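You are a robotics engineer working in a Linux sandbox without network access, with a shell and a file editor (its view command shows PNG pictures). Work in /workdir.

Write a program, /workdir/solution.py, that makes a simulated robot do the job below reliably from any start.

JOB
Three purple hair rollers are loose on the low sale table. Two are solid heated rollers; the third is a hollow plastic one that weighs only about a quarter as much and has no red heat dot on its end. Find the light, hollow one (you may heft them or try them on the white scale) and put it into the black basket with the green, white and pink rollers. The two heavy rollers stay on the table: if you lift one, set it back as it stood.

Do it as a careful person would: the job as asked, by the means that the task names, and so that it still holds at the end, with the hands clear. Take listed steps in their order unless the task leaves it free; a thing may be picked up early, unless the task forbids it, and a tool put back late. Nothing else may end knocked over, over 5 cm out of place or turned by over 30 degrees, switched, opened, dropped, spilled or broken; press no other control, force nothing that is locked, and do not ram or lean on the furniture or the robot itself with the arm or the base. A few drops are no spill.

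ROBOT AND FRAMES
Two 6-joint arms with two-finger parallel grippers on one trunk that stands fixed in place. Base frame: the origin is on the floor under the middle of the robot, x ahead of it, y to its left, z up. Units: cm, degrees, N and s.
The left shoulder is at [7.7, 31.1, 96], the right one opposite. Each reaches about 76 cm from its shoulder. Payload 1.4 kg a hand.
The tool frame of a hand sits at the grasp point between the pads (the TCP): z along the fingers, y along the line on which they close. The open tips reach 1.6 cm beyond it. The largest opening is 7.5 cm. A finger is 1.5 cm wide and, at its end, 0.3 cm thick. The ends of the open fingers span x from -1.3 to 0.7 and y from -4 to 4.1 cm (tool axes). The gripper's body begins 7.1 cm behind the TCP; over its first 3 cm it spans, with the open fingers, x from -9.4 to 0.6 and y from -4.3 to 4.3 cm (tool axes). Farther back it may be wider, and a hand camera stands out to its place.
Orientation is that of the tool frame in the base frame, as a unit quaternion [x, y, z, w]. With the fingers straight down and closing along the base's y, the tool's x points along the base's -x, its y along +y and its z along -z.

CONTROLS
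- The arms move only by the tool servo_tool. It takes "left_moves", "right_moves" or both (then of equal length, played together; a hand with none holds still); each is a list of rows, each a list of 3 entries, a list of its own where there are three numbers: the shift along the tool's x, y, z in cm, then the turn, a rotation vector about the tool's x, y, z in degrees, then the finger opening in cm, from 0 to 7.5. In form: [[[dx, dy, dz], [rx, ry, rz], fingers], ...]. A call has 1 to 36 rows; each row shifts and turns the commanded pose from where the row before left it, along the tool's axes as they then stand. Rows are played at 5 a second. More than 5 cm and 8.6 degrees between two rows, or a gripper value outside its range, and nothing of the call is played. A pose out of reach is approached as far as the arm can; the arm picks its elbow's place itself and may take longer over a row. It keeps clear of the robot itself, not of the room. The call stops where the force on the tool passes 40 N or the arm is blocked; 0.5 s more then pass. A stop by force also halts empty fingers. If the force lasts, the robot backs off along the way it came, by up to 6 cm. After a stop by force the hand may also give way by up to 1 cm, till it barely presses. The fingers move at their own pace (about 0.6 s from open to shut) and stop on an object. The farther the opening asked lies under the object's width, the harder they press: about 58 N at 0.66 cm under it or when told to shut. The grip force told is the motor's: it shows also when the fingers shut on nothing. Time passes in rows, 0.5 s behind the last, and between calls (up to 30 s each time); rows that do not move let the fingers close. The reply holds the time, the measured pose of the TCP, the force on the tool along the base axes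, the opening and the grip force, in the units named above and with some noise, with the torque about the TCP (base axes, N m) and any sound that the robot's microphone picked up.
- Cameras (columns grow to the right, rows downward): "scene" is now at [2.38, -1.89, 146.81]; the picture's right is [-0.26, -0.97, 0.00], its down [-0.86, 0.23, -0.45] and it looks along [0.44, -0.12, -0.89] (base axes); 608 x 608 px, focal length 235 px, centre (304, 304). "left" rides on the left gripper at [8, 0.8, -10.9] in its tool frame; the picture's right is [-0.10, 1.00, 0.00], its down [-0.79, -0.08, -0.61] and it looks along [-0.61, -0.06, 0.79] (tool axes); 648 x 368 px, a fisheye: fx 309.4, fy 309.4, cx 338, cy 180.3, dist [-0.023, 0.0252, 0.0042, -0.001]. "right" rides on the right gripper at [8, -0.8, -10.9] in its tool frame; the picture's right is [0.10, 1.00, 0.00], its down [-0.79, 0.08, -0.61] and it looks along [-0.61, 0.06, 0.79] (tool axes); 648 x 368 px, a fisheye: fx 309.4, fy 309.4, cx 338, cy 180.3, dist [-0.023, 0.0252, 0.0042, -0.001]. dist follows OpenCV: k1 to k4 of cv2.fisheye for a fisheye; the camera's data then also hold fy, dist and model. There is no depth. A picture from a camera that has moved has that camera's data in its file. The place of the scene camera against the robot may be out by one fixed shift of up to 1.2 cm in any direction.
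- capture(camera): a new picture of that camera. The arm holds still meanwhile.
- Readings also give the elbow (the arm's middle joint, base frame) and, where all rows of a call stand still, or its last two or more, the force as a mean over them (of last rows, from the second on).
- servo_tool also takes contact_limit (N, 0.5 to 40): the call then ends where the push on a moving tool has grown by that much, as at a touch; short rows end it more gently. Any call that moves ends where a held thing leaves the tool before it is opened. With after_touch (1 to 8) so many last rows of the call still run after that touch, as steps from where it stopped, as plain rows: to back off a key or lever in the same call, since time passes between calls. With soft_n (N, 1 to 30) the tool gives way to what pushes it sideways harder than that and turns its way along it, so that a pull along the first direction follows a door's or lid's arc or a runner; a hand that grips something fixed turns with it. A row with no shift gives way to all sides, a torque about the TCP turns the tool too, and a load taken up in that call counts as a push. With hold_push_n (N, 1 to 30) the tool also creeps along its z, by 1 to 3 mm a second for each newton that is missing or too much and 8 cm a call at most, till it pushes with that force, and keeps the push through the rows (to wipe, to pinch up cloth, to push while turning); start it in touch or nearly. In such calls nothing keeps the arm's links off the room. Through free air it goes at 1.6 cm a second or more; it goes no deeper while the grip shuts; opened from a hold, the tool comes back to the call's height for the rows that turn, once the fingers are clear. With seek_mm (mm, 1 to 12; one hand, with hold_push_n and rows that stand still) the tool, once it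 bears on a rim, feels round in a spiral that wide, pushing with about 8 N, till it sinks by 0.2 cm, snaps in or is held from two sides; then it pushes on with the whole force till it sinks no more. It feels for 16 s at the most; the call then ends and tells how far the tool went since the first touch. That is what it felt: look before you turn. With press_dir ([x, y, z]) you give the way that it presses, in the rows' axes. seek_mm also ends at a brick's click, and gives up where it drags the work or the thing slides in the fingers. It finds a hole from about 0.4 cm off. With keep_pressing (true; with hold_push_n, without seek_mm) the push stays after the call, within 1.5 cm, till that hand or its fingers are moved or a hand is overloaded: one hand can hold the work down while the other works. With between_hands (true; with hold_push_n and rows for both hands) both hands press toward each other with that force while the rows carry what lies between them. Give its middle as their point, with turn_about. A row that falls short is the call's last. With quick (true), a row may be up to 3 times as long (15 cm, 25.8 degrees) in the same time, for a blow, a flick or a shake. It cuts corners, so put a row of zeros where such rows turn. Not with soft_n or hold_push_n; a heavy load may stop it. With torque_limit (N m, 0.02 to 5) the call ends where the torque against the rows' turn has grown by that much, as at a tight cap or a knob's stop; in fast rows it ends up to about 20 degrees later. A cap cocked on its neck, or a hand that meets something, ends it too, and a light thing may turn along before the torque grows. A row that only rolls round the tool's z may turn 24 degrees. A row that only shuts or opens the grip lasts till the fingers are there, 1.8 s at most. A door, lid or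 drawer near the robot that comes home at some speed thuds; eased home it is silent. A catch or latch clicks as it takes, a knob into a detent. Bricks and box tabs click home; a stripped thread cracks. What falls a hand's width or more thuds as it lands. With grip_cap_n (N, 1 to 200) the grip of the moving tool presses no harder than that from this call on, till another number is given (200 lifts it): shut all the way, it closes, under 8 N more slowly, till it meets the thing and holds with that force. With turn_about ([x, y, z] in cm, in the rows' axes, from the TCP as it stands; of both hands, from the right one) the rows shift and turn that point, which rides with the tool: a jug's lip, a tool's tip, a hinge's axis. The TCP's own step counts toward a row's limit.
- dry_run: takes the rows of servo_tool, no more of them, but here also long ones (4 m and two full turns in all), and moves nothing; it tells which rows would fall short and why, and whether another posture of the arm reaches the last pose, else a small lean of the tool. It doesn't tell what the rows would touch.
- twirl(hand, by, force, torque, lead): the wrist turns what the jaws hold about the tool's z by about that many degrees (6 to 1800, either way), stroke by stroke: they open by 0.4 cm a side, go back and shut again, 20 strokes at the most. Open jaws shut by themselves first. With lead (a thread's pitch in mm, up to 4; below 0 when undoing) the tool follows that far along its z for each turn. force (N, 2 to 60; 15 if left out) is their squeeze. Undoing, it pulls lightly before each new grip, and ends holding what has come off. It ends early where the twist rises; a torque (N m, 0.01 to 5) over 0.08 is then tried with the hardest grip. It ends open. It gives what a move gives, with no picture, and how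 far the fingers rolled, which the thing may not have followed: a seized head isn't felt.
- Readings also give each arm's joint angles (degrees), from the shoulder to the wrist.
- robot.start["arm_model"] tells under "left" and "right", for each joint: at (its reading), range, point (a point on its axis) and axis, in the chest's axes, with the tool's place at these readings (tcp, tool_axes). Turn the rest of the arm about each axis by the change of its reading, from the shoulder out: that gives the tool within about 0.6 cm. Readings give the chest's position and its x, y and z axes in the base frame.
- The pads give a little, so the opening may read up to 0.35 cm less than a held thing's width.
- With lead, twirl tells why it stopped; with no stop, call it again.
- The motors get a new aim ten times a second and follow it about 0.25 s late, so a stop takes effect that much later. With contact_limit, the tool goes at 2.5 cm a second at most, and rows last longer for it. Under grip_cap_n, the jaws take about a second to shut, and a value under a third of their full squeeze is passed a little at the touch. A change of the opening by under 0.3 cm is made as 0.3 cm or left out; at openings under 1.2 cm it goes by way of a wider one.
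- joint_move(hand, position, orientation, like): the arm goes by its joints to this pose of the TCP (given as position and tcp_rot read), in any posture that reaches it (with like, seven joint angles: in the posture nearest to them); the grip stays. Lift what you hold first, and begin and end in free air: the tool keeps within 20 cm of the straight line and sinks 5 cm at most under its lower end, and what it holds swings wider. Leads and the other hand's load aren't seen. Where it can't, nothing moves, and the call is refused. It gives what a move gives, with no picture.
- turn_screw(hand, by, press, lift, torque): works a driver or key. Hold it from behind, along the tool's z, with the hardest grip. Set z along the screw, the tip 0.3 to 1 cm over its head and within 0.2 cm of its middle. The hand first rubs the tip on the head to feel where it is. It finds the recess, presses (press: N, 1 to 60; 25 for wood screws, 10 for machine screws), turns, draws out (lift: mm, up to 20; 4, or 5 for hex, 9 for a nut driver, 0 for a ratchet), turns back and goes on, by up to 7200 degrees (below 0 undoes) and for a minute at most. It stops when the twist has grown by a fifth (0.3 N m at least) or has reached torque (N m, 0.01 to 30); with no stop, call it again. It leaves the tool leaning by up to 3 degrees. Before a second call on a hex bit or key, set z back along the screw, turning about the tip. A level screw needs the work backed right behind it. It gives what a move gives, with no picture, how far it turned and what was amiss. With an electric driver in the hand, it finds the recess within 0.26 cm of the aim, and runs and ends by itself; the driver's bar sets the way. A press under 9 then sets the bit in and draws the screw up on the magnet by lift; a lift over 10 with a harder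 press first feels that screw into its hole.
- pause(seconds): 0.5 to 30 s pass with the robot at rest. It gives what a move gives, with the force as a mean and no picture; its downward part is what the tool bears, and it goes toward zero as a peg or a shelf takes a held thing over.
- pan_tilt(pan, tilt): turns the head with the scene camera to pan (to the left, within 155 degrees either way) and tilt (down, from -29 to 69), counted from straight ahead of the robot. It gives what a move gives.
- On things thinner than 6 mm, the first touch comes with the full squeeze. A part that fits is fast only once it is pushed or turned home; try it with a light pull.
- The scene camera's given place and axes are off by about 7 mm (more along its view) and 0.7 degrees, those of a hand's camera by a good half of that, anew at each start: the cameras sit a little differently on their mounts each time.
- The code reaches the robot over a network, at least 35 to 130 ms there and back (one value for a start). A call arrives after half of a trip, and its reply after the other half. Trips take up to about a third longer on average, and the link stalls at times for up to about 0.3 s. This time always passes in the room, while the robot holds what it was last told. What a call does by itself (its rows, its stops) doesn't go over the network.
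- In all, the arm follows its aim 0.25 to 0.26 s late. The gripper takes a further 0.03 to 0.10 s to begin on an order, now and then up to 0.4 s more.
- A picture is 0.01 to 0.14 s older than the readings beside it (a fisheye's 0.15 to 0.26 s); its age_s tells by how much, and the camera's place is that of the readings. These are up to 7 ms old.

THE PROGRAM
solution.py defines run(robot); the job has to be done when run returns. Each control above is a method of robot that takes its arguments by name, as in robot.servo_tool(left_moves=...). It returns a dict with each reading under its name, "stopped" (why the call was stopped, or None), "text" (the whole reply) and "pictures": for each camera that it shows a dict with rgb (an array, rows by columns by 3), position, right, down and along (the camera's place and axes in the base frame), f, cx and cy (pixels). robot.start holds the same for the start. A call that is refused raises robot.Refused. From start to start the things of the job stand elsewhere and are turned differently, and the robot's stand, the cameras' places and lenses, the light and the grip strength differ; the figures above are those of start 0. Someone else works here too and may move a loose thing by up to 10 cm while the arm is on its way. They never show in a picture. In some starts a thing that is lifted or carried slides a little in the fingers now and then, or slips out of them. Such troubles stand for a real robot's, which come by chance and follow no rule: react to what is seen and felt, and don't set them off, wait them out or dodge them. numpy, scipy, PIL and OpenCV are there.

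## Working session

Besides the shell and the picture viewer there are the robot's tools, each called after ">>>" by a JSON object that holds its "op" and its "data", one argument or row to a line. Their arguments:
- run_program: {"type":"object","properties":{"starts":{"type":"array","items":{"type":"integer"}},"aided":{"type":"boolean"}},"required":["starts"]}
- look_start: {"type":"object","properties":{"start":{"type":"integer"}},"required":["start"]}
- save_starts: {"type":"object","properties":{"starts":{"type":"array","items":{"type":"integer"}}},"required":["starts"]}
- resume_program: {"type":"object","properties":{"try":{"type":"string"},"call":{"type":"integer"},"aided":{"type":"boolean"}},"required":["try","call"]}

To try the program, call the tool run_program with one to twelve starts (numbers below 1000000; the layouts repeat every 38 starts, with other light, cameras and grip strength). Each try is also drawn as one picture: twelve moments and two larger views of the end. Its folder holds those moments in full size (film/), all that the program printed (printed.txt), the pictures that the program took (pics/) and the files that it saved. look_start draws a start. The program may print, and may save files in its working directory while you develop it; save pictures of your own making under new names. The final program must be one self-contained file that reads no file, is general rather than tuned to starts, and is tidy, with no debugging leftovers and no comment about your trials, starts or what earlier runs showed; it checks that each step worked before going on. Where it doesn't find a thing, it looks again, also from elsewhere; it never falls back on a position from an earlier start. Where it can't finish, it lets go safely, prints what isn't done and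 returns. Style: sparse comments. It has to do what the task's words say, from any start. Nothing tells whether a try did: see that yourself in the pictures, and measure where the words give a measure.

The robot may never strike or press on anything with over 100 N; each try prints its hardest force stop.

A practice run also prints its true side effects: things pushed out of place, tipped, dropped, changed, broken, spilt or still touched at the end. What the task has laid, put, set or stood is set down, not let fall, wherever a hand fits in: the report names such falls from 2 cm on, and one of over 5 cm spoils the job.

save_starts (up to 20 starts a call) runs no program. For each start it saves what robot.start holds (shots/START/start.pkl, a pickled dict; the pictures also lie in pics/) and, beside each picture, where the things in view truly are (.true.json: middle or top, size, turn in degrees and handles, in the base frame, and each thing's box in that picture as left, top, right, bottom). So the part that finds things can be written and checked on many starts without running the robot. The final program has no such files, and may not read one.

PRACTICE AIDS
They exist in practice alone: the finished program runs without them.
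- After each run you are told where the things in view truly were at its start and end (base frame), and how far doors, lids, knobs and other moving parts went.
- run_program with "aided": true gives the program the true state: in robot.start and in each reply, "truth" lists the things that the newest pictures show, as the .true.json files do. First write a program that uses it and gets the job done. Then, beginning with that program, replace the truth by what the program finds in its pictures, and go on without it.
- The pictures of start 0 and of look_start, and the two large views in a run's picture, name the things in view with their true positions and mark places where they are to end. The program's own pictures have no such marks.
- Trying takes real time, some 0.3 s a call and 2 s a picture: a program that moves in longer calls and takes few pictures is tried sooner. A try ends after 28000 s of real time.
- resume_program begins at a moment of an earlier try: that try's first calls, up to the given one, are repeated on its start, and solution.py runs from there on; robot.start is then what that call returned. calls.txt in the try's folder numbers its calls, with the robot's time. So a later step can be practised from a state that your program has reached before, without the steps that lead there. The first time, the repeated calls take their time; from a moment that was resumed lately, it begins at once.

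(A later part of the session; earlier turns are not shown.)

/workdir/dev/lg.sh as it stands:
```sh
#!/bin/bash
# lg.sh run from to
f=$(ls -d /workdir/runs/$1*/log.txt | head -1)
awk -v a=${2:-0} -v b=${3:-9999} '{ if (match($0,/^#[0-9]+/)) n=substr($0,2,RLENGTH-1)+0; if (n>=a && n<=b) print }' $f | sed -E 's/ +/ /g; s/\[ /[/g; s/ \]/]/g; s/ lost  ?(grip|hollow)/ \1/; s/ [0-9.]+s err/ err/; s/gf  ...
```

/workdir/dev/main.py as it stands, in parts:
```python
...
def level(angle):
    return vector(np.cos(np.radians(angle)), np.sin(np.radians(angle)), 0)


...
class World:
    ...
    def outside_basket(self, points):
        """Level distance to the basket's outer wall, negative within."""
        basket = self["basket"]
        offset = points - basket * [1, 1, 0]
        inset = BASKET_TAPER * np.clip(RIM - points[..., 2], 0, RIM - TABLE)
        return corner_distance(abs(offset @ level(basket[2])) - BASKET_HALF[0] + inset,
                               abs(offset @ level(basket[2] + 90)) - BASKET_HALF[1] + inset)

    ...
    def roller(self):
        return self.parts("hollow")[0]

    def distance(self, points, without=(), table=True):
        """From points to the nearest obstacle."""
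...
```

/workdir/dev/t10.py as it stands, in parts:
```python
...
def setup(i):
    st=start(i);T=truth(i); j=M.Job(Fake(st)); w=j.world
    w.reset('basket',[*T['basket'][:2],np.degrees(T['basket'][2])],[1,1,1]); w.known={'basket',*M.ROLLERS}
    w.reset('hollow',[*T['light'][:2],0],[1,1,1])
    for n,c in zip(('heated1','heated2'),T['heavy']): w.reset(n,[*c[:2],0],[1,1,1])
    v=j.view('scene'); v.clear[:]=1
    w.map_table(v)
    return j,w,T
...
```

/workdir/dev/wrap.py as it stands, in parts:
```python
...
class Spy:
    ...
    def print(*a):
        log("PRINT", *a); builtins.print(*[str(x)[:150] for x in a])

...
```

```bash
cd /workdir; W=170 dev/lg.sh 010_start23 14 100 | grep -v "^#[0-9]* t=" | sed -E 's/err \[[^]]*\] //; s/lost //' | head -90
```

```text
#15 see left hollow [74.7 6.29 73.2] off [-0.4 -0.01 0.] tilt 0 basket off [-0.28 -0.09 0.78]
#17 see left hollow [74.67 6.3 73.2] off [-0.43 -0. 0.] tilt 0 basket off [-0.26 -0.08 0.8]
#19 see left hollow [74.67 6.3 73.2] off [-0.43 0. 0.] tilt 0 basket off [-0.25 -0.08 0.8]
#21 see left hollow [74.75 6.22 73.2] off [-0.35 -0.08 0.] tilt 0 basket off [-0.23 -0.06 0.81]
> put left fit grip 14/30 |
< measure_grip 0.0s [0.73 -0.2 1.06 65.17 -0.06]
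#24 see left off [-0.56 0.11 -0.1] tilt 2 basket off [-0.22 -0.06 0.82]
< place 0.9s [-16.64 17.63 -28.03 0. -5.56] cost 3.07
< route 0.0s [74.43 6.26 82.] [54.71 1.23 82.] [54.71 1.23 77.36]
< measure_grip 0.0s [0.76 -0.22 0.93 65.07 -0.18]
#26 see left off [-0.9 0.32 0.12] tilt 3 basket off [-0.26 0.01 0.86] fit grip 0/0 |
#27 see scene held [0.77 -0.02 -0.66 -2.82 1.36 1.31] off [-0.88 0.37 0.05] tilt 3 basket off [-0.32 0.04 0.79]
#28 see left off [-0.99 0.35 0.06] tilt 3 basket off [-0.31 0.04 0.79] fit grip 18/21 |
#29 see right held [0.67 0.05 -0.27 -3.09 1.27 1.25] off [-0.41 0.13 -0.1] tilt 3 basket off [-0.2 0.1 0.83]
#31 see scene held [0.68 0.03 -0.29 -3.09 1.27 1.27] off [-0.36 -0.06 -0.02] tilt 4 basket off [-0.18 0.12 0.8]
#32 see left off [-0.36 -0.06 -0.03] tilt 4 basket off [-0.18 0.11 0.8] fit grip 10/12 |
#33 see right held [0.7 0.05 -0.3 -3.07 1.29 1.21] off [-0.37 -0.03 -0.03] tilt 4 basket off [-0.16 0.11 0.85]
#35 see scene held [0.71 0.06 -0.32 -3.06 1.29 1.22] off [-0.25 0.21 -0.06] tilt 5 basket off [-0.15 0.14 0.82]
#36 see left off [-0.28 0.13 0.1] tilt 5 basket off [-0.15 0.14 0.82] fit grip 10/14 |
#37 see right held [0.7 -0.07 -0.33 -2.96 1.22 1.44] off [-0.32 0.1 0.06] tilt 5 basket off [-0.14 0.14 0.85]
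> let_go left
> survey
< route 0.0s [31.97 31.15 100.]
#41 see scene hollow [54.96 1. 73.2] off [-0.14 0.1 0.] tilt 0 basket off [-0.15 0.12 0.79]
#42 see left hollow [54.95 1. 73.2] off [-0.15 0.1 0.] tilt 0 basket off [-0.15 0.08 0.69]
#43 see right hollow [54.8 1.05 73.2] off [-0.3 0.15 0.] tilt 0 basket off [-0.18 0.03 0.7]
< plan 4.9s right cost 2.07 grip [1.68 0. 1.26 53. 0.] heading 2 op 7.5
> pick
< route 0.0s [49.05 0.8 82.5]
#46 see scene hollow [54.8 1.05 73.2] off [-0.3 0.15 0.] tilt 0 basket off [-0.18 0.05 0.65] fit hollow 31/33 |
#47 see right hollow [54.8 1.21 73.2] off [-0.3 0.31 0.] tilt 0 basket off [-0.04 0.19 0.88]
#49 see right {'hollow'} hollow [54.8 1.21 73.2] off [1.7 7.61 0.] tilt 0 basket off [-0.04 0.19 0.88]
PRINT Trying again: not where it was: hollow
> back_off
> survey
< route 0.0s [31.99 -30.71 100.]
#52 see scene basket off [-0.06 0.18 0.89]
#52 see scene hollow [53.04 -6.24 73.2] off [-0.06 0.16 0.] tilt 0 basket off [-0.07 0.18 0.9]
#53 see left hollow [53.03 -6.24 73.2] off [-0.07 0.16 0.] tilt 0 basket off [-0.07 0.19 0.89]
#54 see right hollow [52.92 -6.25 73.2] off [-0.18 0.15 0.] tilt 0 basket off [-0.03 0.2 0.98]
< plan 6.4s right cost 2.07 grip [1.68 0. 1.26 53. 0.] heading 7 op 7.5
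> pick
< route 0.0s [47.22 -6.96 82.5]
#57 see scene hollow [52.9 -6.23 73.2] off [-0.2 0.17 0.] tilt 0 basket off [-0.05 0.19 1.06] fit hollow 27/31 |
#58 see right hollow [52.89 -6.24 73.2] off [-0.21 0.16 0.] tilt 0 basket off [-0.05 0.24 1.14]
#60 see right hollow [52.89 -6.32 73.2] off [-0.21 0.08 0.] tilt 0 basket off [-0.05 0.22 1.11]
#62 see right hollow [52.87 -6.35 73.2] off [-0.23 0.05 0.] tilt 0 basket off [-0.06 0.22 1.11]
#64 see right hollow [52.88 -6.39 73.2] off [-0.22 0.01 0.] tilt 0 basket off [-0.06 0.22 1.11]
> put right fit grip 25/29 |
< measure_grip 0.0s [1.91 0.15 1.34 53.05 0.09]
#67 see right off [-0.17 -0.01 0.09] tilt 1 basket off [-0.06 0.22 1.11]
< place 1.1s [2.68 0.23 19.83 0.62 0.] cost 1.58
< route 0.1s [52.98 -6.27 83.] [52.98 -6.27 88.] [73.05 -18.08 88.] [73.05 -18.08 85.26]
< measure_grip 0.0s [2.02 0.13 1.14 51.84 0.01]
#69 see right off [-0.05 -0.03 0.09] tilt 5 basket off [-0.09 0.08 0.99] fit basket 103/106 | fit grip 5/12 |
#70 see scene held [-0.11 -0.06 0.6 -0.55 0.82 3.29] off [-0.05 0.05 0.1] tilt 5 basket off [-0.08 0.2 0.9] fit basket 34/38 | 
#71 see left held [-0.08 -0.02 0.63 -0.42 0.59 3.19] off [-0.03 0.1 0.04] tilt 5 basket off [-0.07 0.22 0.96] fit basket 27/29
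#72 see right off [-0.01 0.07 0.] tilt 5 basket off [0.06 0.26 1.]
#74 see scene held [-0.03 -0.03 0.63 -0.67 0.83 3.13] off [-0.08 0.18 -0.06] tilt 3 basket off [-0.04 0.26 1.17] fit basket 33/3
#75 see left held [-0.04 -0.01 0.65 -0.66 0.84 3.12] off [-0.06 0.2 -0.07] tilt 3 basket off [-0.04 0.26 1.2] fit basket 36/46 
#76 see right off [-0.06 0.2 -0.16] tilt 3 basket off [0. 0.27 1.02]
#78 see scene held [0.09 0.04 0.67 -0.72 0.6 2.69] off [-0.05 0.23 -0.1] tilt 1 basket off [-0.07 0.32 1.19] fit basket 29/30 
#79 see left held [0.09 0.05 0.67 -0.72 0.6 2.68] off [-0.04 0.24 -0.1] tilt 1 basket off [-0.08 0.32 1.21] fit basket 34/41 |
#80 see right off [-0.1 0.23 0.04] tilt 1 basket off [-0.08 0.31 1.15]
#82 see scene held [0.01 0.07 0.53 -0.87 0.96 2.61] off [-0.2 0.27 0.04] tilt 1 basket off [-0.11 0.33 1.11] fit basket 29/30 |
#83 see left held [0.01 0.07 0.53 -0.87 0.96 2.61] off [-0.2 0.27 0.04] tilt 1 basket off [-0.11 0.34 1.11] fit basket 1/2 |
#84 see right off [-0.2 0.27 0.04] tilt 1 basket off [-0.11 0.34 1.11]
#86 see scene held [0.02 0.07 0.52 -0.85 0.97 2.62] off [-0.17 0.33 0.] tilt 1 basket off [-0.13 0.37 0.98] fit basket 17/30 |
#87 see left held [0.02 0.07 0.52 -0.86 0.97 2.62] off [-0.17 0.33 0.] tilt 1 basket off [-0.14 0.36 1.01] fit basket 0/0 |
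#88 see right off [-0.17 0.33 0.] tilt 1 basket off [-0.14 0.36 1.01]
> let_go right
> survey
< route 0.0s [73.23 -18.06 84.] [31.99 -30.71 100.]
#92 see scene hollow [73.07 -18.06 73.5] off [-0.13 0.14 0.] tilt 0 basket off [-0.14 0.26 0.95]
PRINT Done: the hollow roller is in the basket.
PRINT calls 92 pictures 54 t 157.2
```

```bash
cd /workdir/dev; cat data.py; cat > t14.py <<'E'
import main as M, numpy as np, t10
np.set_printoptions(suppress=True,precision=2,linewidth=160)
rng=np.random.default_rng(0)
def reach(p): return np.min([np.hypot(np.hypot(p[...,0]-6,p[...,1]-s*30)-2,96-75.5) for s in (1,-1)],0)
tot=[]
for i in range(38):
    j,w,T=t10.setup(i)
    c=w.roller().centre
    d=rng.uniform(5,10,3000)[:,None]*M.level(rng.uniform(0,360,3000))
    path=c+np.linspace(0.2,1,9)[:,None,None]*d
    gap=np.minimum(w.distance(path,('hollow',),table=False), w.outside_basket(path*[1,1,0]+80*M.UP))
    ok=(gap>3.1).all(0)
    spots,inset=w.table
    ok&=np.linalg.norm((c+d)[:,None,:2]-spots[None,:,:2],axis=2).min(1)<1.9
    r=reach((c+d)[ok])
    f=[(r>t).mean() if ok.any() else 0 for t in (74,75,76,77,78,79,80)]
    tot.append(f); print(i,'%.1f'%reach(c),'free %.2f'%ok.mean(),np.array(f))
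print(np.mean(tot,0))
E
python t14.py
```

```text
import pickle,json,numpy as np
def truth(i):
    th={}
    for c in ['scene','left','right']:
        for t in json.load(open(f'/workdir/shots/{i}/pics/000_{c}.true.json'))['things']: th[(t['name'],tuple(t['centre']))]=t
    r=[t for t in th.values() if t['name']=='hair roller' and t['centre'][2]<73.3][0]
    b=[t for t in th.values() if t['name']=='roller basket'][0]
    h=[t['centre'] for t in th.values() if t['name']=='heated roller']
    a=np.radians(b['yaw']); u=np.array([np.cos(a),np.sin(a)]); v=np.array([-u[1],u[0]])
    st=[np.array(b['centre'][:2])+s*u+t*v for s in(-7.95,-2.65,7.95) for t in(-3.5,3.5)]
    return dict(light=np.array(r['centre']),heavy=np.array(h),basket=np.array([*b['centre'][:2],a]),stock=np.array(st),all=list(th.values()))
def start(i): return pickle.load(open(f'/workdir/shots/{i}/start.pkl','rb'))
0 63.8 free 0.32 [0. 0. 0. 0. 0. 0. 0.]
1 67.2 free 0.31 [0.16 0.08 0.03 0.   0.   0.   0.  ]
2 68.1 free 0.22 [0.24 0.13 0.06 0.01 0.   0.   0.  ]
3 69.7 free 0.84 [0.2  0.13 0.07 0.03 0.   0.   0.  ]
4 69.9 free 0.56 [0.34 0.23 0.14 0.08 0.02 0.   0.  ]
5 58.7 free 0.28 [0. 0. 0. 0. 0. 0. 0.]
6 71.5 free 0.30 [0.55 0.46 0.37 0.27 0.16 0.09 0.04]
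7 71.3 free 0.52 [0.28 0.25 0.2  0.11 0.06 0.02 0.  ]
8 68.8 free 0.05 [0.59 0.29 0.04 0.   0.   0.   0.  ]
9 70.4 free 0.11 [0. 0. 0. 0. 0. 0. 0.]
10 65.0 free 0.20 [0.04 0.   0.   0.   0.   0.   0.  ]
11 65.0 free 0.41 [0. 0. 0. 0. 0. 0. 0.]
12 62.1 free 0.18 [0. 0. 0. 0. 0. 0. 0.]
13 61.2 free 0.10 [0. 0. 0. 0. 0. 0. 0.]
14 69.0 free 0.23 [0.3  0.14 0.06 0.03 0.   0.   0.  ]
15 60.3 free 0.63 [0. 0. 0. 0. 0. 0. 0.]
16 60.3 free 0.32 [0. 0. 0. 0. 0. 0. 0.]
17 69.5 free 0.48 [0.17 0.09 0.03 0.   0.   0.   0.  ]
18 65.8 free 0.10 [0. 0. 0. 0. 0. 0. 0.]
19 58.4 free 0.32 [0. 0. 0. 0. 0. 0. 0.]
20 57.8 free 0.36 [0. 0. 0. 0. 0. 0. 0.]
21 64.2 free 0.33 [0. 0. 0. 0. 0. 0. 0.]
22 56.4 free 0.19 [0. 0. 0. 0. 0. 0. 0.]
23 73.9 free 0.43 [0.54 0.48 0.42 0.35 0.28 0.22 0.15]
24 69.0 free 0.06 [0. 0. 0. 0. 0. 0. 0.]
25 61.4 free 0.30 [0. 0. 0. 0. 0. 0. 0.]
26 65.0 free 0.16 [0. 0. 0. 0. 0. 0. 0.]
27 68.7 free 0.28 [0.01 0.   0.   0.   0.   0.   0.  ]
28 64.6 free 0.36 [0. 0. 0. 0. 0. 0. 0.]
29 65.0 free 0.26 [0. 0. 0. 0. 0. 0. 0.]
30 60.9 free 0.27 [0. 0. 0. 0. 0. 0. 0.]
31 70.4 free 0.29 [0.43 0.33 0.22 0.13 0.08 0.02 0.  ]
32 64.3 free 0.52 [0. 0. 0. 0. 0. 0. 0.]
33 55.9 free 0.36 [0. 0. 0. 0. 0. 0. 0.]
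34 59.6 free 0.25 [0. 0. 0. 0. 0. 0. 0.]
35 70.9 free 0.33 [0.46 0.41 0.27 0.13 0.06 0.01 0.  ]
36 69.8 free 0.37 [0.49 0.37 0.25 0.16 0.07 0.   0.  ]
37 56.4 free 0.14 [0. 0. 0. 0. 0. 0. 0.]
[0.13 0.09 0.06 0.03 0.02 0.01 0.  ]
```

>>> {"op": "run_program", "data": {
  "starts": [3,5,7,10,11,12,13,14,15,16,18,19],
  "aided": true
}}

```text
start 3: the program ran to its end; ended at 95 s after 54 calls; force stops 0; side effects: none; picture: runs/011_start3/film.png
truly, at the start (base frame, cm): hair roller middle [68.4, 1.4, 73.2], turned 122.0 degrees; roller basket middle [62.9, -21.2, 75.0], turned -178.0 degrees; heated roller middle [50.3, 8.3, 73.0], turned -41.0 degrees; heated roller middle [82.5, 2.6, 73.0], turned -99.0 degrees; hair clip box middle [29.0, 64.2, 86.7], turned -5.0 degrees; hair net box middle [39.9, 63.2, 88.5], turned -8.0 degrees; hair clip box middle [30.1, 63.7, 121.5], turned -4.0 degrees; hair net box middle [41.0, 63.1, 118.0], turned -5.0 degrees; perm rod box middle [17.0, 65.4, 85.0], turned -3.0 degrees; hair roller middle [55.1, -24.9, 73.5], turned -178.0 degrees; hair roller middle [54.9, -17.9, 73.5], turned -178.0 degrees; hair bead box middle [3.7, 66.6, 88.5], turned -8.0 degrees; hair roller middle [65.7, -24.6, 73.5], turned -178.0 degrees; hair roller middle [65.5, -17.6, 73.5], turned -178.0 degrees
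truly, at the end (base frame, cm): hair roller middle [59.9, -21.0, 73.5], turned 96.0 degrees; roller basket middle [62.9, -21.2, 75.0], turned -178.0 degrees; heated roller middle [50.3, 8.3, 73.0], turned -41.0 degrees; heated roller middle [82.5, 2.6, 73.0], turned -99.0 degrees; hair roller middle [55.1, -24.9, 73.5], turned -178.0 degrees; hair net box middle [39.9, 63.2, 88.5], turned -8.0 degrees; hair clip box middle [29.0, 64.2, 86.7], turned -5.0 degrees; hair roller middle [54.9, -17.9, 73.5], turned -178.0 degrees; hair net box middle [41.0, 63.1, 118.0], turned -5.0 degrees; hair clip box middle [30.1, 63.7, 121.5], turned -4.0 degrees; perm rod box middle [17.0, 65.4, 85.0], turned -3.0 degrees; perm rod box middle [18.0, 65.4, 119.7], turned -4.0 degrees
truly, parts that move: dye scale tare button slides from 0 (shut) to 2 (open) mm: -0 at the start, -0 to -0 on the way, -0 at the end
Trying again: not where it was: hollow
Done: the hollow roller is in the basket.
calls 54 pictures 32 t 94.6

start 5: the program ran to its end; ended at 67 s after 43 calls; force stops 0; side effects: none; picture: runs/011_start5/film.png
truly, at the start (base frame, cm): hair roller middle [59.8, 11.3, 73.2], turned 0.0 degrees; roller basket middle [59.1, -11.4, 75.0], turned -170.0 degrees; heated roller middle [52.9, 8.4, 73.0], turned -1.0 degrees; heated roller middle [72.0, 12.5, 73.0], turned -178.0 degrees; hair roller middle [50.7, -9.4, 73.5], turned -170.0 degrees; hair roller middle [52.0, -16.2, 73.5], turned -170.0 degrees; hair roller middle [61.2, -7.5, 73.5], turned -170.0 degrees; hair roller middle [62.4, -14.4, 73.5], turned -170.0 degrees
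truly, at the end (base frame, cm): hair roller middle [55.7, -12.0, 73.5], turned -23.0 degrees; roller basket middle [59.1, -11.4, 75.0], turned -170.0 degrees; heated roller middle [52.9, 8.4, 73.0], turned -1.0 degrees; heated roller middle [72.0, 12.5, 73.0], turned -178.0 degrees; hair roller middle [52.0, -16.2, 73.5], turned -170.0 degrees; hair net box middle [29.8, 66.2, 88.5], turned 1.0 degrees; hair roller middle [50.7, -9.4, 73.5], turned -170.0 degrees; hair clip box middle [18.9, 65.5, 86.7], turned 4.0 degrees; hair net box middle [30.9, 66.3, 118.0], turned 4.0 degrees
Done: the hollow roller is in the basket.
calls 43 pictures 26 t 67.0

start 7: the program ran to its end; ended at 119 s after 75 calls; force stops 0; side effects: none; picture: runs/011_start7/film.png
truly, at the start (base frame, cm): hair roller middle [70.8, 2.9, 73.2], turned -22.0 degrees; roller basket middle [52.5, -16.3, 75.0], turned -178.0 degrees; heated roller middle [55.6, 11.3, 73.0], turned -179.0 degrees; heated roller middle [84.5, 4.9, 73.0], turned 146.0 degrees; hair roller middle [44.5, -13.1, 73.5], turned -178.0 degrees; hair roller middle [44.7, -20.1, 73.5], turned -178.0 degrees; hair roller middle [55.1, -12.8, 73.5], turned -178.0 degrees; hair roller middle [55.3, -19.8, 73.5], turned -178.0 degrees; hair roller middle [60.4, -12.6, 73.5], turned -178.0 degrees; hair roller middle [60.6, -19.6, 73.5], turned -178.0 degrees
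truly, at the end (base frame, cm): hair roller middle [50.2, -16.7, 73.5], turned -45.0 degrees; roller basket middle [52.5, -16.3, 75.0], turned -178.0 degrees; heated roller middle [55.6, 11.3, 73.0], turned -179.0 degrees; heated roller middle [84.5, 4.9, 73.0], turned 146.0 degrees; hair roller middle [44.7, -20.1, 73.5], turned -178.0 degrees; hair roller middle [44.5, -13.1, 73.5], turned -178.0 degrees; hair net box middle [30.4, 63.9, 88.5], turned -5.0 degrees; hair roller middle [55.3, -19.8, 73.5], turned -178.0 degrees; hair net box middle [31.5, 63.9, 118.0], turned -2.0 degrees; hair clip box middle [19.5, 64.4, 86.7], turned -2.0 degrees; hair roller middle [55.1, -12.8, 73.5], turned -178.0 degrees; hair roller middle [60.6, -19.6, 73.5], turned -178.0 degrees; hair clip box middle [20.5, 64.0, 121.5], turned -1.0 degrees; hair roller middle [60.4, -12.6, 73.5], turned -178.0 degrees
truly, parts that move: dye scale tare button slides from 0 (shut) to 2 (open) mm: -0 at the start, -0 to -0 on the way, -0 at the end
Done: the hollow roller is in the basket.
calls 75 pictures 45 t 119.1

start 10: the program ran to its end; ended at 124 s after 78 calls; force stops 0; side effects: none; picture: runs/011_start10/film.png
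truly, at the start (base frame, cm): hair roller middle [65.2, 6.4, 73.2], turned 111.0 degrees; roller basket middle [64.3, -14.1, 75.0], turned -107.0 degrees; heated roller middle [58.1, 6.2, 73.0], turned 121.0 degrees; heated roller middle [81.1, 10.4, 73.0], turned -141.0 degrees; hair clip box middle [26.9, 64.5, 86.7], turned -1.0 degrees; hair net box middle [37.8, 64.3, 88.5], turned -4.0 degrees; perm rod box middle [14.8, 64.7, 85.0], turned 2.0 degrees; hair roller middle [58.6, -20.6, 73.5], turned -107.0 degrees; hair roller middle [61.8, -10.5, 73.5], turned -107.0 degrees; hair roller middle [63.3, -5.4, 73.5], turned -107.0 degrees; hair roller middle [65.3, -22.6, 73.5], turned -107.0 degrees
truly, at the end (base frame, cm): hair roller middle [63.4, -15.7, 73.5], turned -145.0 degrees; roller basket middle [64.3, -14.1, 75.0], turned -107.0 degrees; heated roller middle [58.1, 6.2, 73.0], turned 121.0 degrees; heated roller middle [81.1, 10.4, 73.0], turned -141.0 degrees; hair net box middle [37.8, 64.3, 88.5], turned -4.0 degrees; hair clip box middle [26.9, 64.5, 86.7], turned -1.0 degrees; hair roller middle [58.6, -20.6, 73.5], turned -107.0 degrees
truly, parts that move: dye scale tare button slides from 0 (shut) to 2 (open) mm: -0 at the start, -0 to -0 on the way, -0 at the end
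Done: the hollow roller is in the basket.
calls 78 pictures 46 t 124.2

start 11: the program ran to its end; ended at 75 s after 49 calls; force stops 0; side effects: none; picture: runs/011_start11/film.png
truly, at the start (base frame, cm): hair roller middle [64.8, 5.5, 73.2], turned -36.0 degrees; roller basket middle [62.7, -16.5, 75.0], turned -19.0 degrees; heated roller middle [56.5, 3.3, 73.0], turned 82.0 degrees; heated roller middle [77.5, 4.1, 73.0], turned 165.0 degrees; hair roller middle [54.0, -17.2, 73.5], turned -19.0 degrees; hair roller middle [56.3, -10.6, 73.5], turned -19.0 degrees; hair roller middle [59.0, -18.9, 73.5], turned -19.0 degrees; hair roller middle [61.3, -12.3, 73.5], turned -19.0 degrees
truly, at the end (base frame, cm): hair roller middle [64.8, -17.7, 73.5], turned -28.0 degrees; roller basket middle [62.7, -16.5, 75.0], turned -19.0 degrees; heated roller middle [56.5, 3.3, 73.0], turned 82.0 degrees; heated roller middle [77.5, 4.1, 73.0], turned 165.0 degrees; hair net box middle [35.1, 63.2, 88.5], turned -4.0 degrees; hair clip box middle [24.2, 63.5, 86.7], turned -1.0 degrees; hair roller middle [54.0, -17.2, 73.5], turned -19.0 degrees; hair net box middle [36.2, 63.2, 118.0], turned -1.0 degrees; hair roller middle [59.0, -18.9, 73.5], turned -19.0 degrees; hair clip box middle [25.3, 63.1, 121.5], turned 1.0 degrees
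truly, parts that move: dye scale tare button slides from 0 (shut) to 2 (open) mm: -0 at the start, -0 to -0 on the way, -0 at the end
Done: the hollow roller is in the basket.
calls 49 pictures 30 t 75.1

start 12: the program ran to its end; ended at 87 s after 52 calls; force stops 0; side effects: none; picture: runs/011_start12/film.png
truly, at the start (base frame, cm): hair roller middle [65.5, 18.3, 73.2], turned 101.0 degrees; roller basket middle [53.9, -3.2, 75.0], turned -88.0 degrees; heated roller middle [55.8, 19.0, 73.0], turned -146.0 degrees; heated roller middle [74.4, 18.5, 73.0], turned -57.0 degrees; hair roller middle [50.2, 4.7, 73.5], turned -88.0 degrees; hair roller middle [50.6, -11.2, 73.5], turned -88.0 degrees; hair roller middle [50.3, -0.6, 73.5], turned -88.0 degrees; hair roller middle [57.2, 4.9, 73.5], turned -88.0 degrees; hair roller middle [57.6, -11.0, 73.5], turned -88.0 degrees; hair roller middle [57.3, -0.4, 73.5], turned -88.0 degrees
truly, at the end (base frame, cm): hair roller middle [52.3, -5.7, 73.5], turned 111.0 degrees; roller basket middle [53.9, -3.2, 75.0], turned -88.0 degrees; heated roller middle [55.8, 19.0, 73.0], turned -146.0 degrees; heated roller middle [74.4, 18.5, 73.0], turned -57.0 degrees; hair roller middle [50.2, 4.7, 73.5], turned -88.0 degrees; hair roller middle [50.6, -11.2, 73.5], turned -88.0 degrees; hair roller middle [50.3, -0.6, 73.5], turned -88.0 degrees; hair roller middle [57.2, 4.9, 73.5], turned -88.0 degrees
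truly, parts that move: dye scale tare button slides from 0 (shut) to 2 (open) mm: -0 at the start, -0 to -0 on the way, -0 at the end
Trying again: not where it was: hollow
Done: the hollow roller is in the basket.
calls 52 pictures 31 t 86.9

start 13: the program ran to its end; ended at 135 s after 82 calls; force stops 0; side effects: none; picture: runs/011_start13/film.png
truly, at the start (base frame, cm): hair roller middle [58.5, 1.6, 73.2], turned 68.0 degrees; roller basket middle [53.8, -15.3, 75.0], turned -170.0 degrees; heated roller middle [55.2, 10.8, 73.0], turned -176.0 degrees; heated roller middle [64.9, 7.7, 73.0], turned 20.0 degrees; hair roller middle [45.4, -13.2, 73.5], turned -170.0 degrees; hair roller middle [46.6, -20.1, 73.5], turned -170.0 degrees; hair roller middle [55.9, -11.4, 73.5], turned -170.0 degrees; hair roller middle [57.1, -18.3, 73.5], turned -170.0 degrees; hair roller middle [61.1, -10.5, 73.5], turned -170.0 degrees; hair roller middle [62.3, -17.4, 73.5], turned -170.0 degrees
truly, at the end (base frame, cm): hair roller middle [52.0, -15.7, 73.5], turned 80.0 degrees; roller basket middle [53.8, -15.3, 75.0], turned -170.0 degrees; heated roller middle [55.2, 10.8, 73.0], turned -176.0 degrees; heated roller middle [64.9, 7.7, 73.0], turned 20.0 degrees; hair net box middle [32.4, 62.4, 88.5], turned -5.0 degrees; hair roller middle [46.6, -20.1, 73.5], turned -170.0 degrees; hair roller middle [45.4, -13.2, 73.5], turned -170.0 degrees; hair net box middle [33.6, 62.4, 118.0], turned -2.0 degrees; hair clip box middle [21.5, 62.9, 86.7], turned -2.0 degrees; hair clip box middle [22.6, 62.5, 121.5], turned -1.0 degrees; hair roller middle [57.1, -18.3, 73.5], turned -170.0 degrees; hair roller middle [55.9, -11.4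, 73.5], turned -170.0 degrees; perm rod box middle [9.5, 63.4, 85.0], turned 0.0 degrees; hair roller middle [62.3, -17.4, 73.5], turned -170.0 degrees; perm rod box middle [10.5, 63.5, 119.7], turned -1.0 degrees; hair roller middle [61.1, -10.5, 73.5], turned -170.0 degrees
Trying again: not where it was: hollow
Done: the hollow roller is in the basket.
calls 82 pictures 49 t 134.7

start 14: the program ran to its end; ended at 148 s after 86 calls; force stops 0; side effects: none; picture: runs/011_start14/film.png
truly, at the start (base frame, cm): hair roller middle [68.3, 3.1, 73.2], turned -61.0 degrees; roller basket middle [65.4, -12.6, 75.0], turned 179.0 degrees; heated roller middle [53.8, 7.9, 73.0], turned -125.0 degrees; heated roller middle [80.9, 5.4, 73.0], turned -106.0 degrees; hair roller middle [57.5, -16.0, 73.5], turned 179.0 degrees; hair roller middle [57.6, -9.0, 73.5], turned 179.0 degrees
truly, at the end (base frame, cm): hair roller middle [62.9, -12.6, 73.5], turned -56.0 degrees; roller basket middle [65.4, -12.6, 75.0], turned 179.0 degrees; heated roller middle [53.8, 7.9, 73.0], turned -125.0 degrees; heated roller middle [80.9, 5.4, 73.0], turned -106.0 degrees; hair net box middle [24.3, 62.5, 88.5], turned 1.0 degrees; hair net box middle [25.4, 62.6, 118.0], turned 4.0 degrees; hair clip box middle [13.4, 61.9, 86.7], turned 4.0 degrees; hair roller middle [57.5, -16.0, 73.5], turned 179.0 degrees; hair clip box middle [14.5, 61.5, 121.5], turned 5.0 degrees; hair roller middle [57.6, -9.0, 73.5], turned 179.0 degrees; perm rod box middle [1.4, 61.1, 85.0], turned 6.0 degrees
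Trying again: not where it was: hollow
Done: the hollow roller is in the basket.
calls 86 pictures 51 t 147.5

start 15: the program ran to its end; ended at 103 s after 73 calls; force stops 0; side effects: none; picture: runs/011_start15/film.png
truly, at the start (base frame, cm): hair roller middle [58.9, -4.6, 73.2], turned -81.0 degrees; roller basket middle [59.7, -22.2, 75.0], turned -1.0 degrees; heated roller middle [52.7, 8.0, 73.0], turned 165.0 degrees; heated roller middle [74.1, -1.4, 73.0], turned -48.0 degrees; hair roller middle [51.7, -25.5, 73.5], turned -1.0 degrees; hair roller middle [51.8, -18.6, 73.5], turned -1.0 degrees; hair roller middle [57.0, -25.6, 73.5], turned -1.0 degrees; hair roller middle [57.1, -18.6, 73.5], turned -1.0 degrees
truly, at the end (base frame, cm): hair roller middle [56.4, -3.0, 73.2], turned -93.0 degrees; roller basket middle [59.7, -22.2, 75.0], turned -1.0 degrees; heated roller middle [52.7, 8.0, 73.0], turned 165.0 degrees; heated roller middle [74.1, -1.4, 73.0], turned -48.0 degrees; hair roller middle [51.7, -25.5, 73.5], turned -1.0 degrees; hair roller middle [57.0, -25.6, 73.5], turned -1.0 degrees; hair roller middle [51.8, -18.6, 73.5], turned -1.0 degrees; hair net box middle [40.5, 62.6, 88.5], turned -8.0 degrees; hair clip box middle [29.7, 63.6, 86.7], turned -5.0 degrees; hair roller middle [57.1, -18.6, 73.5], turned -1.0 degrees; hair net box middle [41.6, 62.5, 118.0], turned -5.0 degrees
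truly, parts that move: dye scale tare button slides from 0 (shut) to 2 (open) mm: -0 at the start, -0 to -0 on the way, -0 at the end
Trying again: not where it was: hollow
Trying again: not where it was: heated1
Not done: could not find the basket and the three purple rollers
calls 73 pictures 47 t 103.0

start 16: the program ran to its end; ended at 106 s after 91 calls; force stops 0; side effects: none; picture: runs/011_start16/film.png
truly, at the start (base frame, cm): hair roller middle [62.3, 13.3, 73.2], turned 116.0 degrees; roller basket middle [66.4, -6.9, 75.0], turned 166.0 degrees; heated roller middle [52.1, 15.9, 73.0], turned -96.0 degrees; heated roller middle [77.1, 13.6, 73.0], turned 75.0 degrees; hair roller middle [57.9, -8.3, 73.5], turned 166.0 degrees; hair roller middle [59.7, -1.6, 73.5], turned 166.0 degrees
truly, at the end (base frame, cm): hair roller middle [63.3, -6.3, 73.5], turned 141.0 degrees; roller basket middle [66.4, -6.9, 75.0], turned 166.0 degrees; heated roller middle [52.1, 15.9, 73.0], turned -96.0 degrees; heated roller middle [77.1, 13.6, 73.0], turned 75.0 degrees; hair net box middle [30.7, 69.8, 88.5], turned -1.0 degrees; hair net box middle [31.9, 69.9, 118.0], turned 2.0 degrees; hair clip box middle [19.8, 69.6, 86.7], turned 1.0 degrees; hair roller middle [57.9, -8.3, 73.5], turned 166.0 degrees; hair clip box middle [20.9, 69.3, 121.5], turned 3.0 degrees
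Trying again: not where it was: basket
Trying again: not where it was: basket
Done: the hollow roller is in the basket.
calls 91 pictures 62 t 105.7

start 18: the program ran to its end; ended at 188 s after 115 calls; force stops 0; side effects: roller basket was pushed out of place; roller basket is still touched; picture: runs/011_start18/film.png
truly, at the start (base frame, cm): hair roller middle [69.8, 20.7, 73.2], turned 138.0 degrees; roller basket middle [64.6, -3.5, 75.0], turned -57.0 degrees; heated roller middle [59.1, 16.9, 73.0], turned 17.0 degrees; heated roller middle [76.9, 17.7, 73.0], turned 20.0 degrees; hair roller middle [57.3, 1.4, 73.5], turned -57.0 degrees; hair roller middle [60.2, -3.1, 73.5], turned -57.0 degrees; hair roller middle [63.2, 5.1, 73.5], turned -57.0 degrees
truly, at the end (base frame, cm): hair roller middle [75.5, 12.2, 73.2], turned 154.0 degrees; roller basket middle [44.6, -23.7, 73.5], turned -88.0 degrees; heated roller middle [76.9, 17.7, 73.0], turned 20.0 degrees; hair roller middle [47.7, -24.2, 72.0], turned -115.0 degrees; hair roller middle [46.6, -28.0, 70.5], turned -111.0 degrees; hair roller middle [40.1, -24.1, 71.4], turned -106.0 degrees; hair roller middle [39.8, -28.1, 69.9], turned -107.0 degrees; hair roller middle [46.1, -32.7, 69.2], turned -66.0 degrees; hair roller middle [40.1, -32.7, 68.6], turned -107.0 degrees
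Trying again: not where it was: hollow
Trying again: the hand does not get to its aim
Trying again: something is in the hand's way
Trying again: something is in the hand's way
Trying again: not where it was: basket, heated2
While standing down: something is in the hand's way
Not done: could not find the basket and the three purple rollers
calls 115 pictures 64 t 188.2

start 19: the program ran to its end; ended at 68 s after 44 calls; force stops 0; side effects: none; picture: runs/011_start19/film.png
truly, at the start (base frame, cm): hair roller middle [61.7, 19.6, 73.2], turned 145.0 degrees; roller basket middle [56.9, -7.1, 75.0], turned 96.0 degrees; heated roller middle [44.7, 13.4, 73.0], turned -135.0 degrees; heated roller middle [54.5, 22.8, 73.0], turned 173.0 degrees; hair net box middle [21.2, 70.1, 88.5], turned 4.0 degrees; hair clip box middle [10.4, 68.8, 86.7], turned 7.0 degrees; perm rod box middle [-1.6, 67.4, 85.0], turned 9.0 degrees; hair roller middle [53.7, -10.1, 73.5], turned 96.0 degrees; hair roller middle [54.3, -15.4, 73.5], turned 96.0 degrees; hair roller middle [52.6, 0.4, 73.5], turned 96.0 degrees; hair roller middle [60.7, -9.4, 73.5], turned 96.0 degrees; hair roller middle [61.3, -14.6, 73.5], turned 96.0 degrees; hair roller middle [59.6, 1.2, 73.5], turned 96.0 degrees; hair bead box middle [-14.8, 65.7, 88.5], turned 5.0 degrees
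truly, at the end (base frame, cm): hair roller middle [55.2, -4.5, 73.5], turned 78.0 degrees; roller basket middle [56.9, -7.1, 75.0], turned 96.0 degrees; heated roller middle [44.7, 13.4, 73.0], turned -135.0 degrees; heated roller middle [54.5, 22.8, 73.0], turned 173.0 degrees; hair net box middle [21.2, 70.1, 88.5], turned 4.0 degrees; hair roller middle [54.3, -15.4, 73.5], turned 96.0 degrees; hair roller middle [53.7, -10.1, 73.5], turned 96.0 degrees; hair net box middle [22.4, 70.2, 118.0], turned 7.0 degrees; hair clip box middle [10.4, 68.8, 86.7], turned 7.0 degrees; hair roller middle [61.3, -14.6, 73.5], turned 96.0 degrees; hair clip box middle [11.5, 68.6, 121.5], turned 9.0 degrees; hair roller middle [60.7, -9.4, 73.5], turned 96.0 degrees; hair roller middle [52.6, 0.4, 73.5], turned 96.0 degrees
truly, parts that move: dye scale tare button slides from 0 (shut) to 2 (open) mm: -0 at the start, -0 to -0 on the way, -0 at the end
Done: the hollow roller is in the basket.
calls 44 pictures 26 t 68.0
```

```bash
cd /workdir; wc -l dev/main.py; ls runs | tail -30; cat dev/lg.sh dev/mk.sh
```

```text
1237 dev/main.py
007_start2
007_start4
007_start9
008_start0
009_start1
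009_start17
009_start2
009_start23
009_start4
009_start6
009_start8
009_start9
010_start17
010_start23
010_start4
010_start6
010_start8
010_start9
011_start10
011_start11
011_start12
011_start13
011_start14
011_start15
011_start16
011_start18
011_start19
011_start3
011_start5
011_start7
#!/bin/bash
# lg.sh run from to
f=$(ls -d /workdir/runs/$1*/log.txt | head -1)
awk -v a=${2:-0} -v b=${3:-9999} '{ if (match($0,/^#[0-9]+/)) n=substr($0,2,RLENGTH-1)+0; if (n>=a && n<=b) print }' $f | sed -E 's/ +/ /g; s/\[ /[/g; s/ \]/]/g; s/ lost  ?(grip|hollow)/ \1/; s/ [0-9.]+s err/ err/; s/gf [0-9.]+ //' | awk '/^ (miss|fit|presence)/{printf "%s |", $0; next} {printf "\n%s", $0}' | cut -c1-${W:-230}
#!/bin/bash
cat /workdir/dev/main.py /workdir/dev/wrap.py > /workdir/solution.py
```

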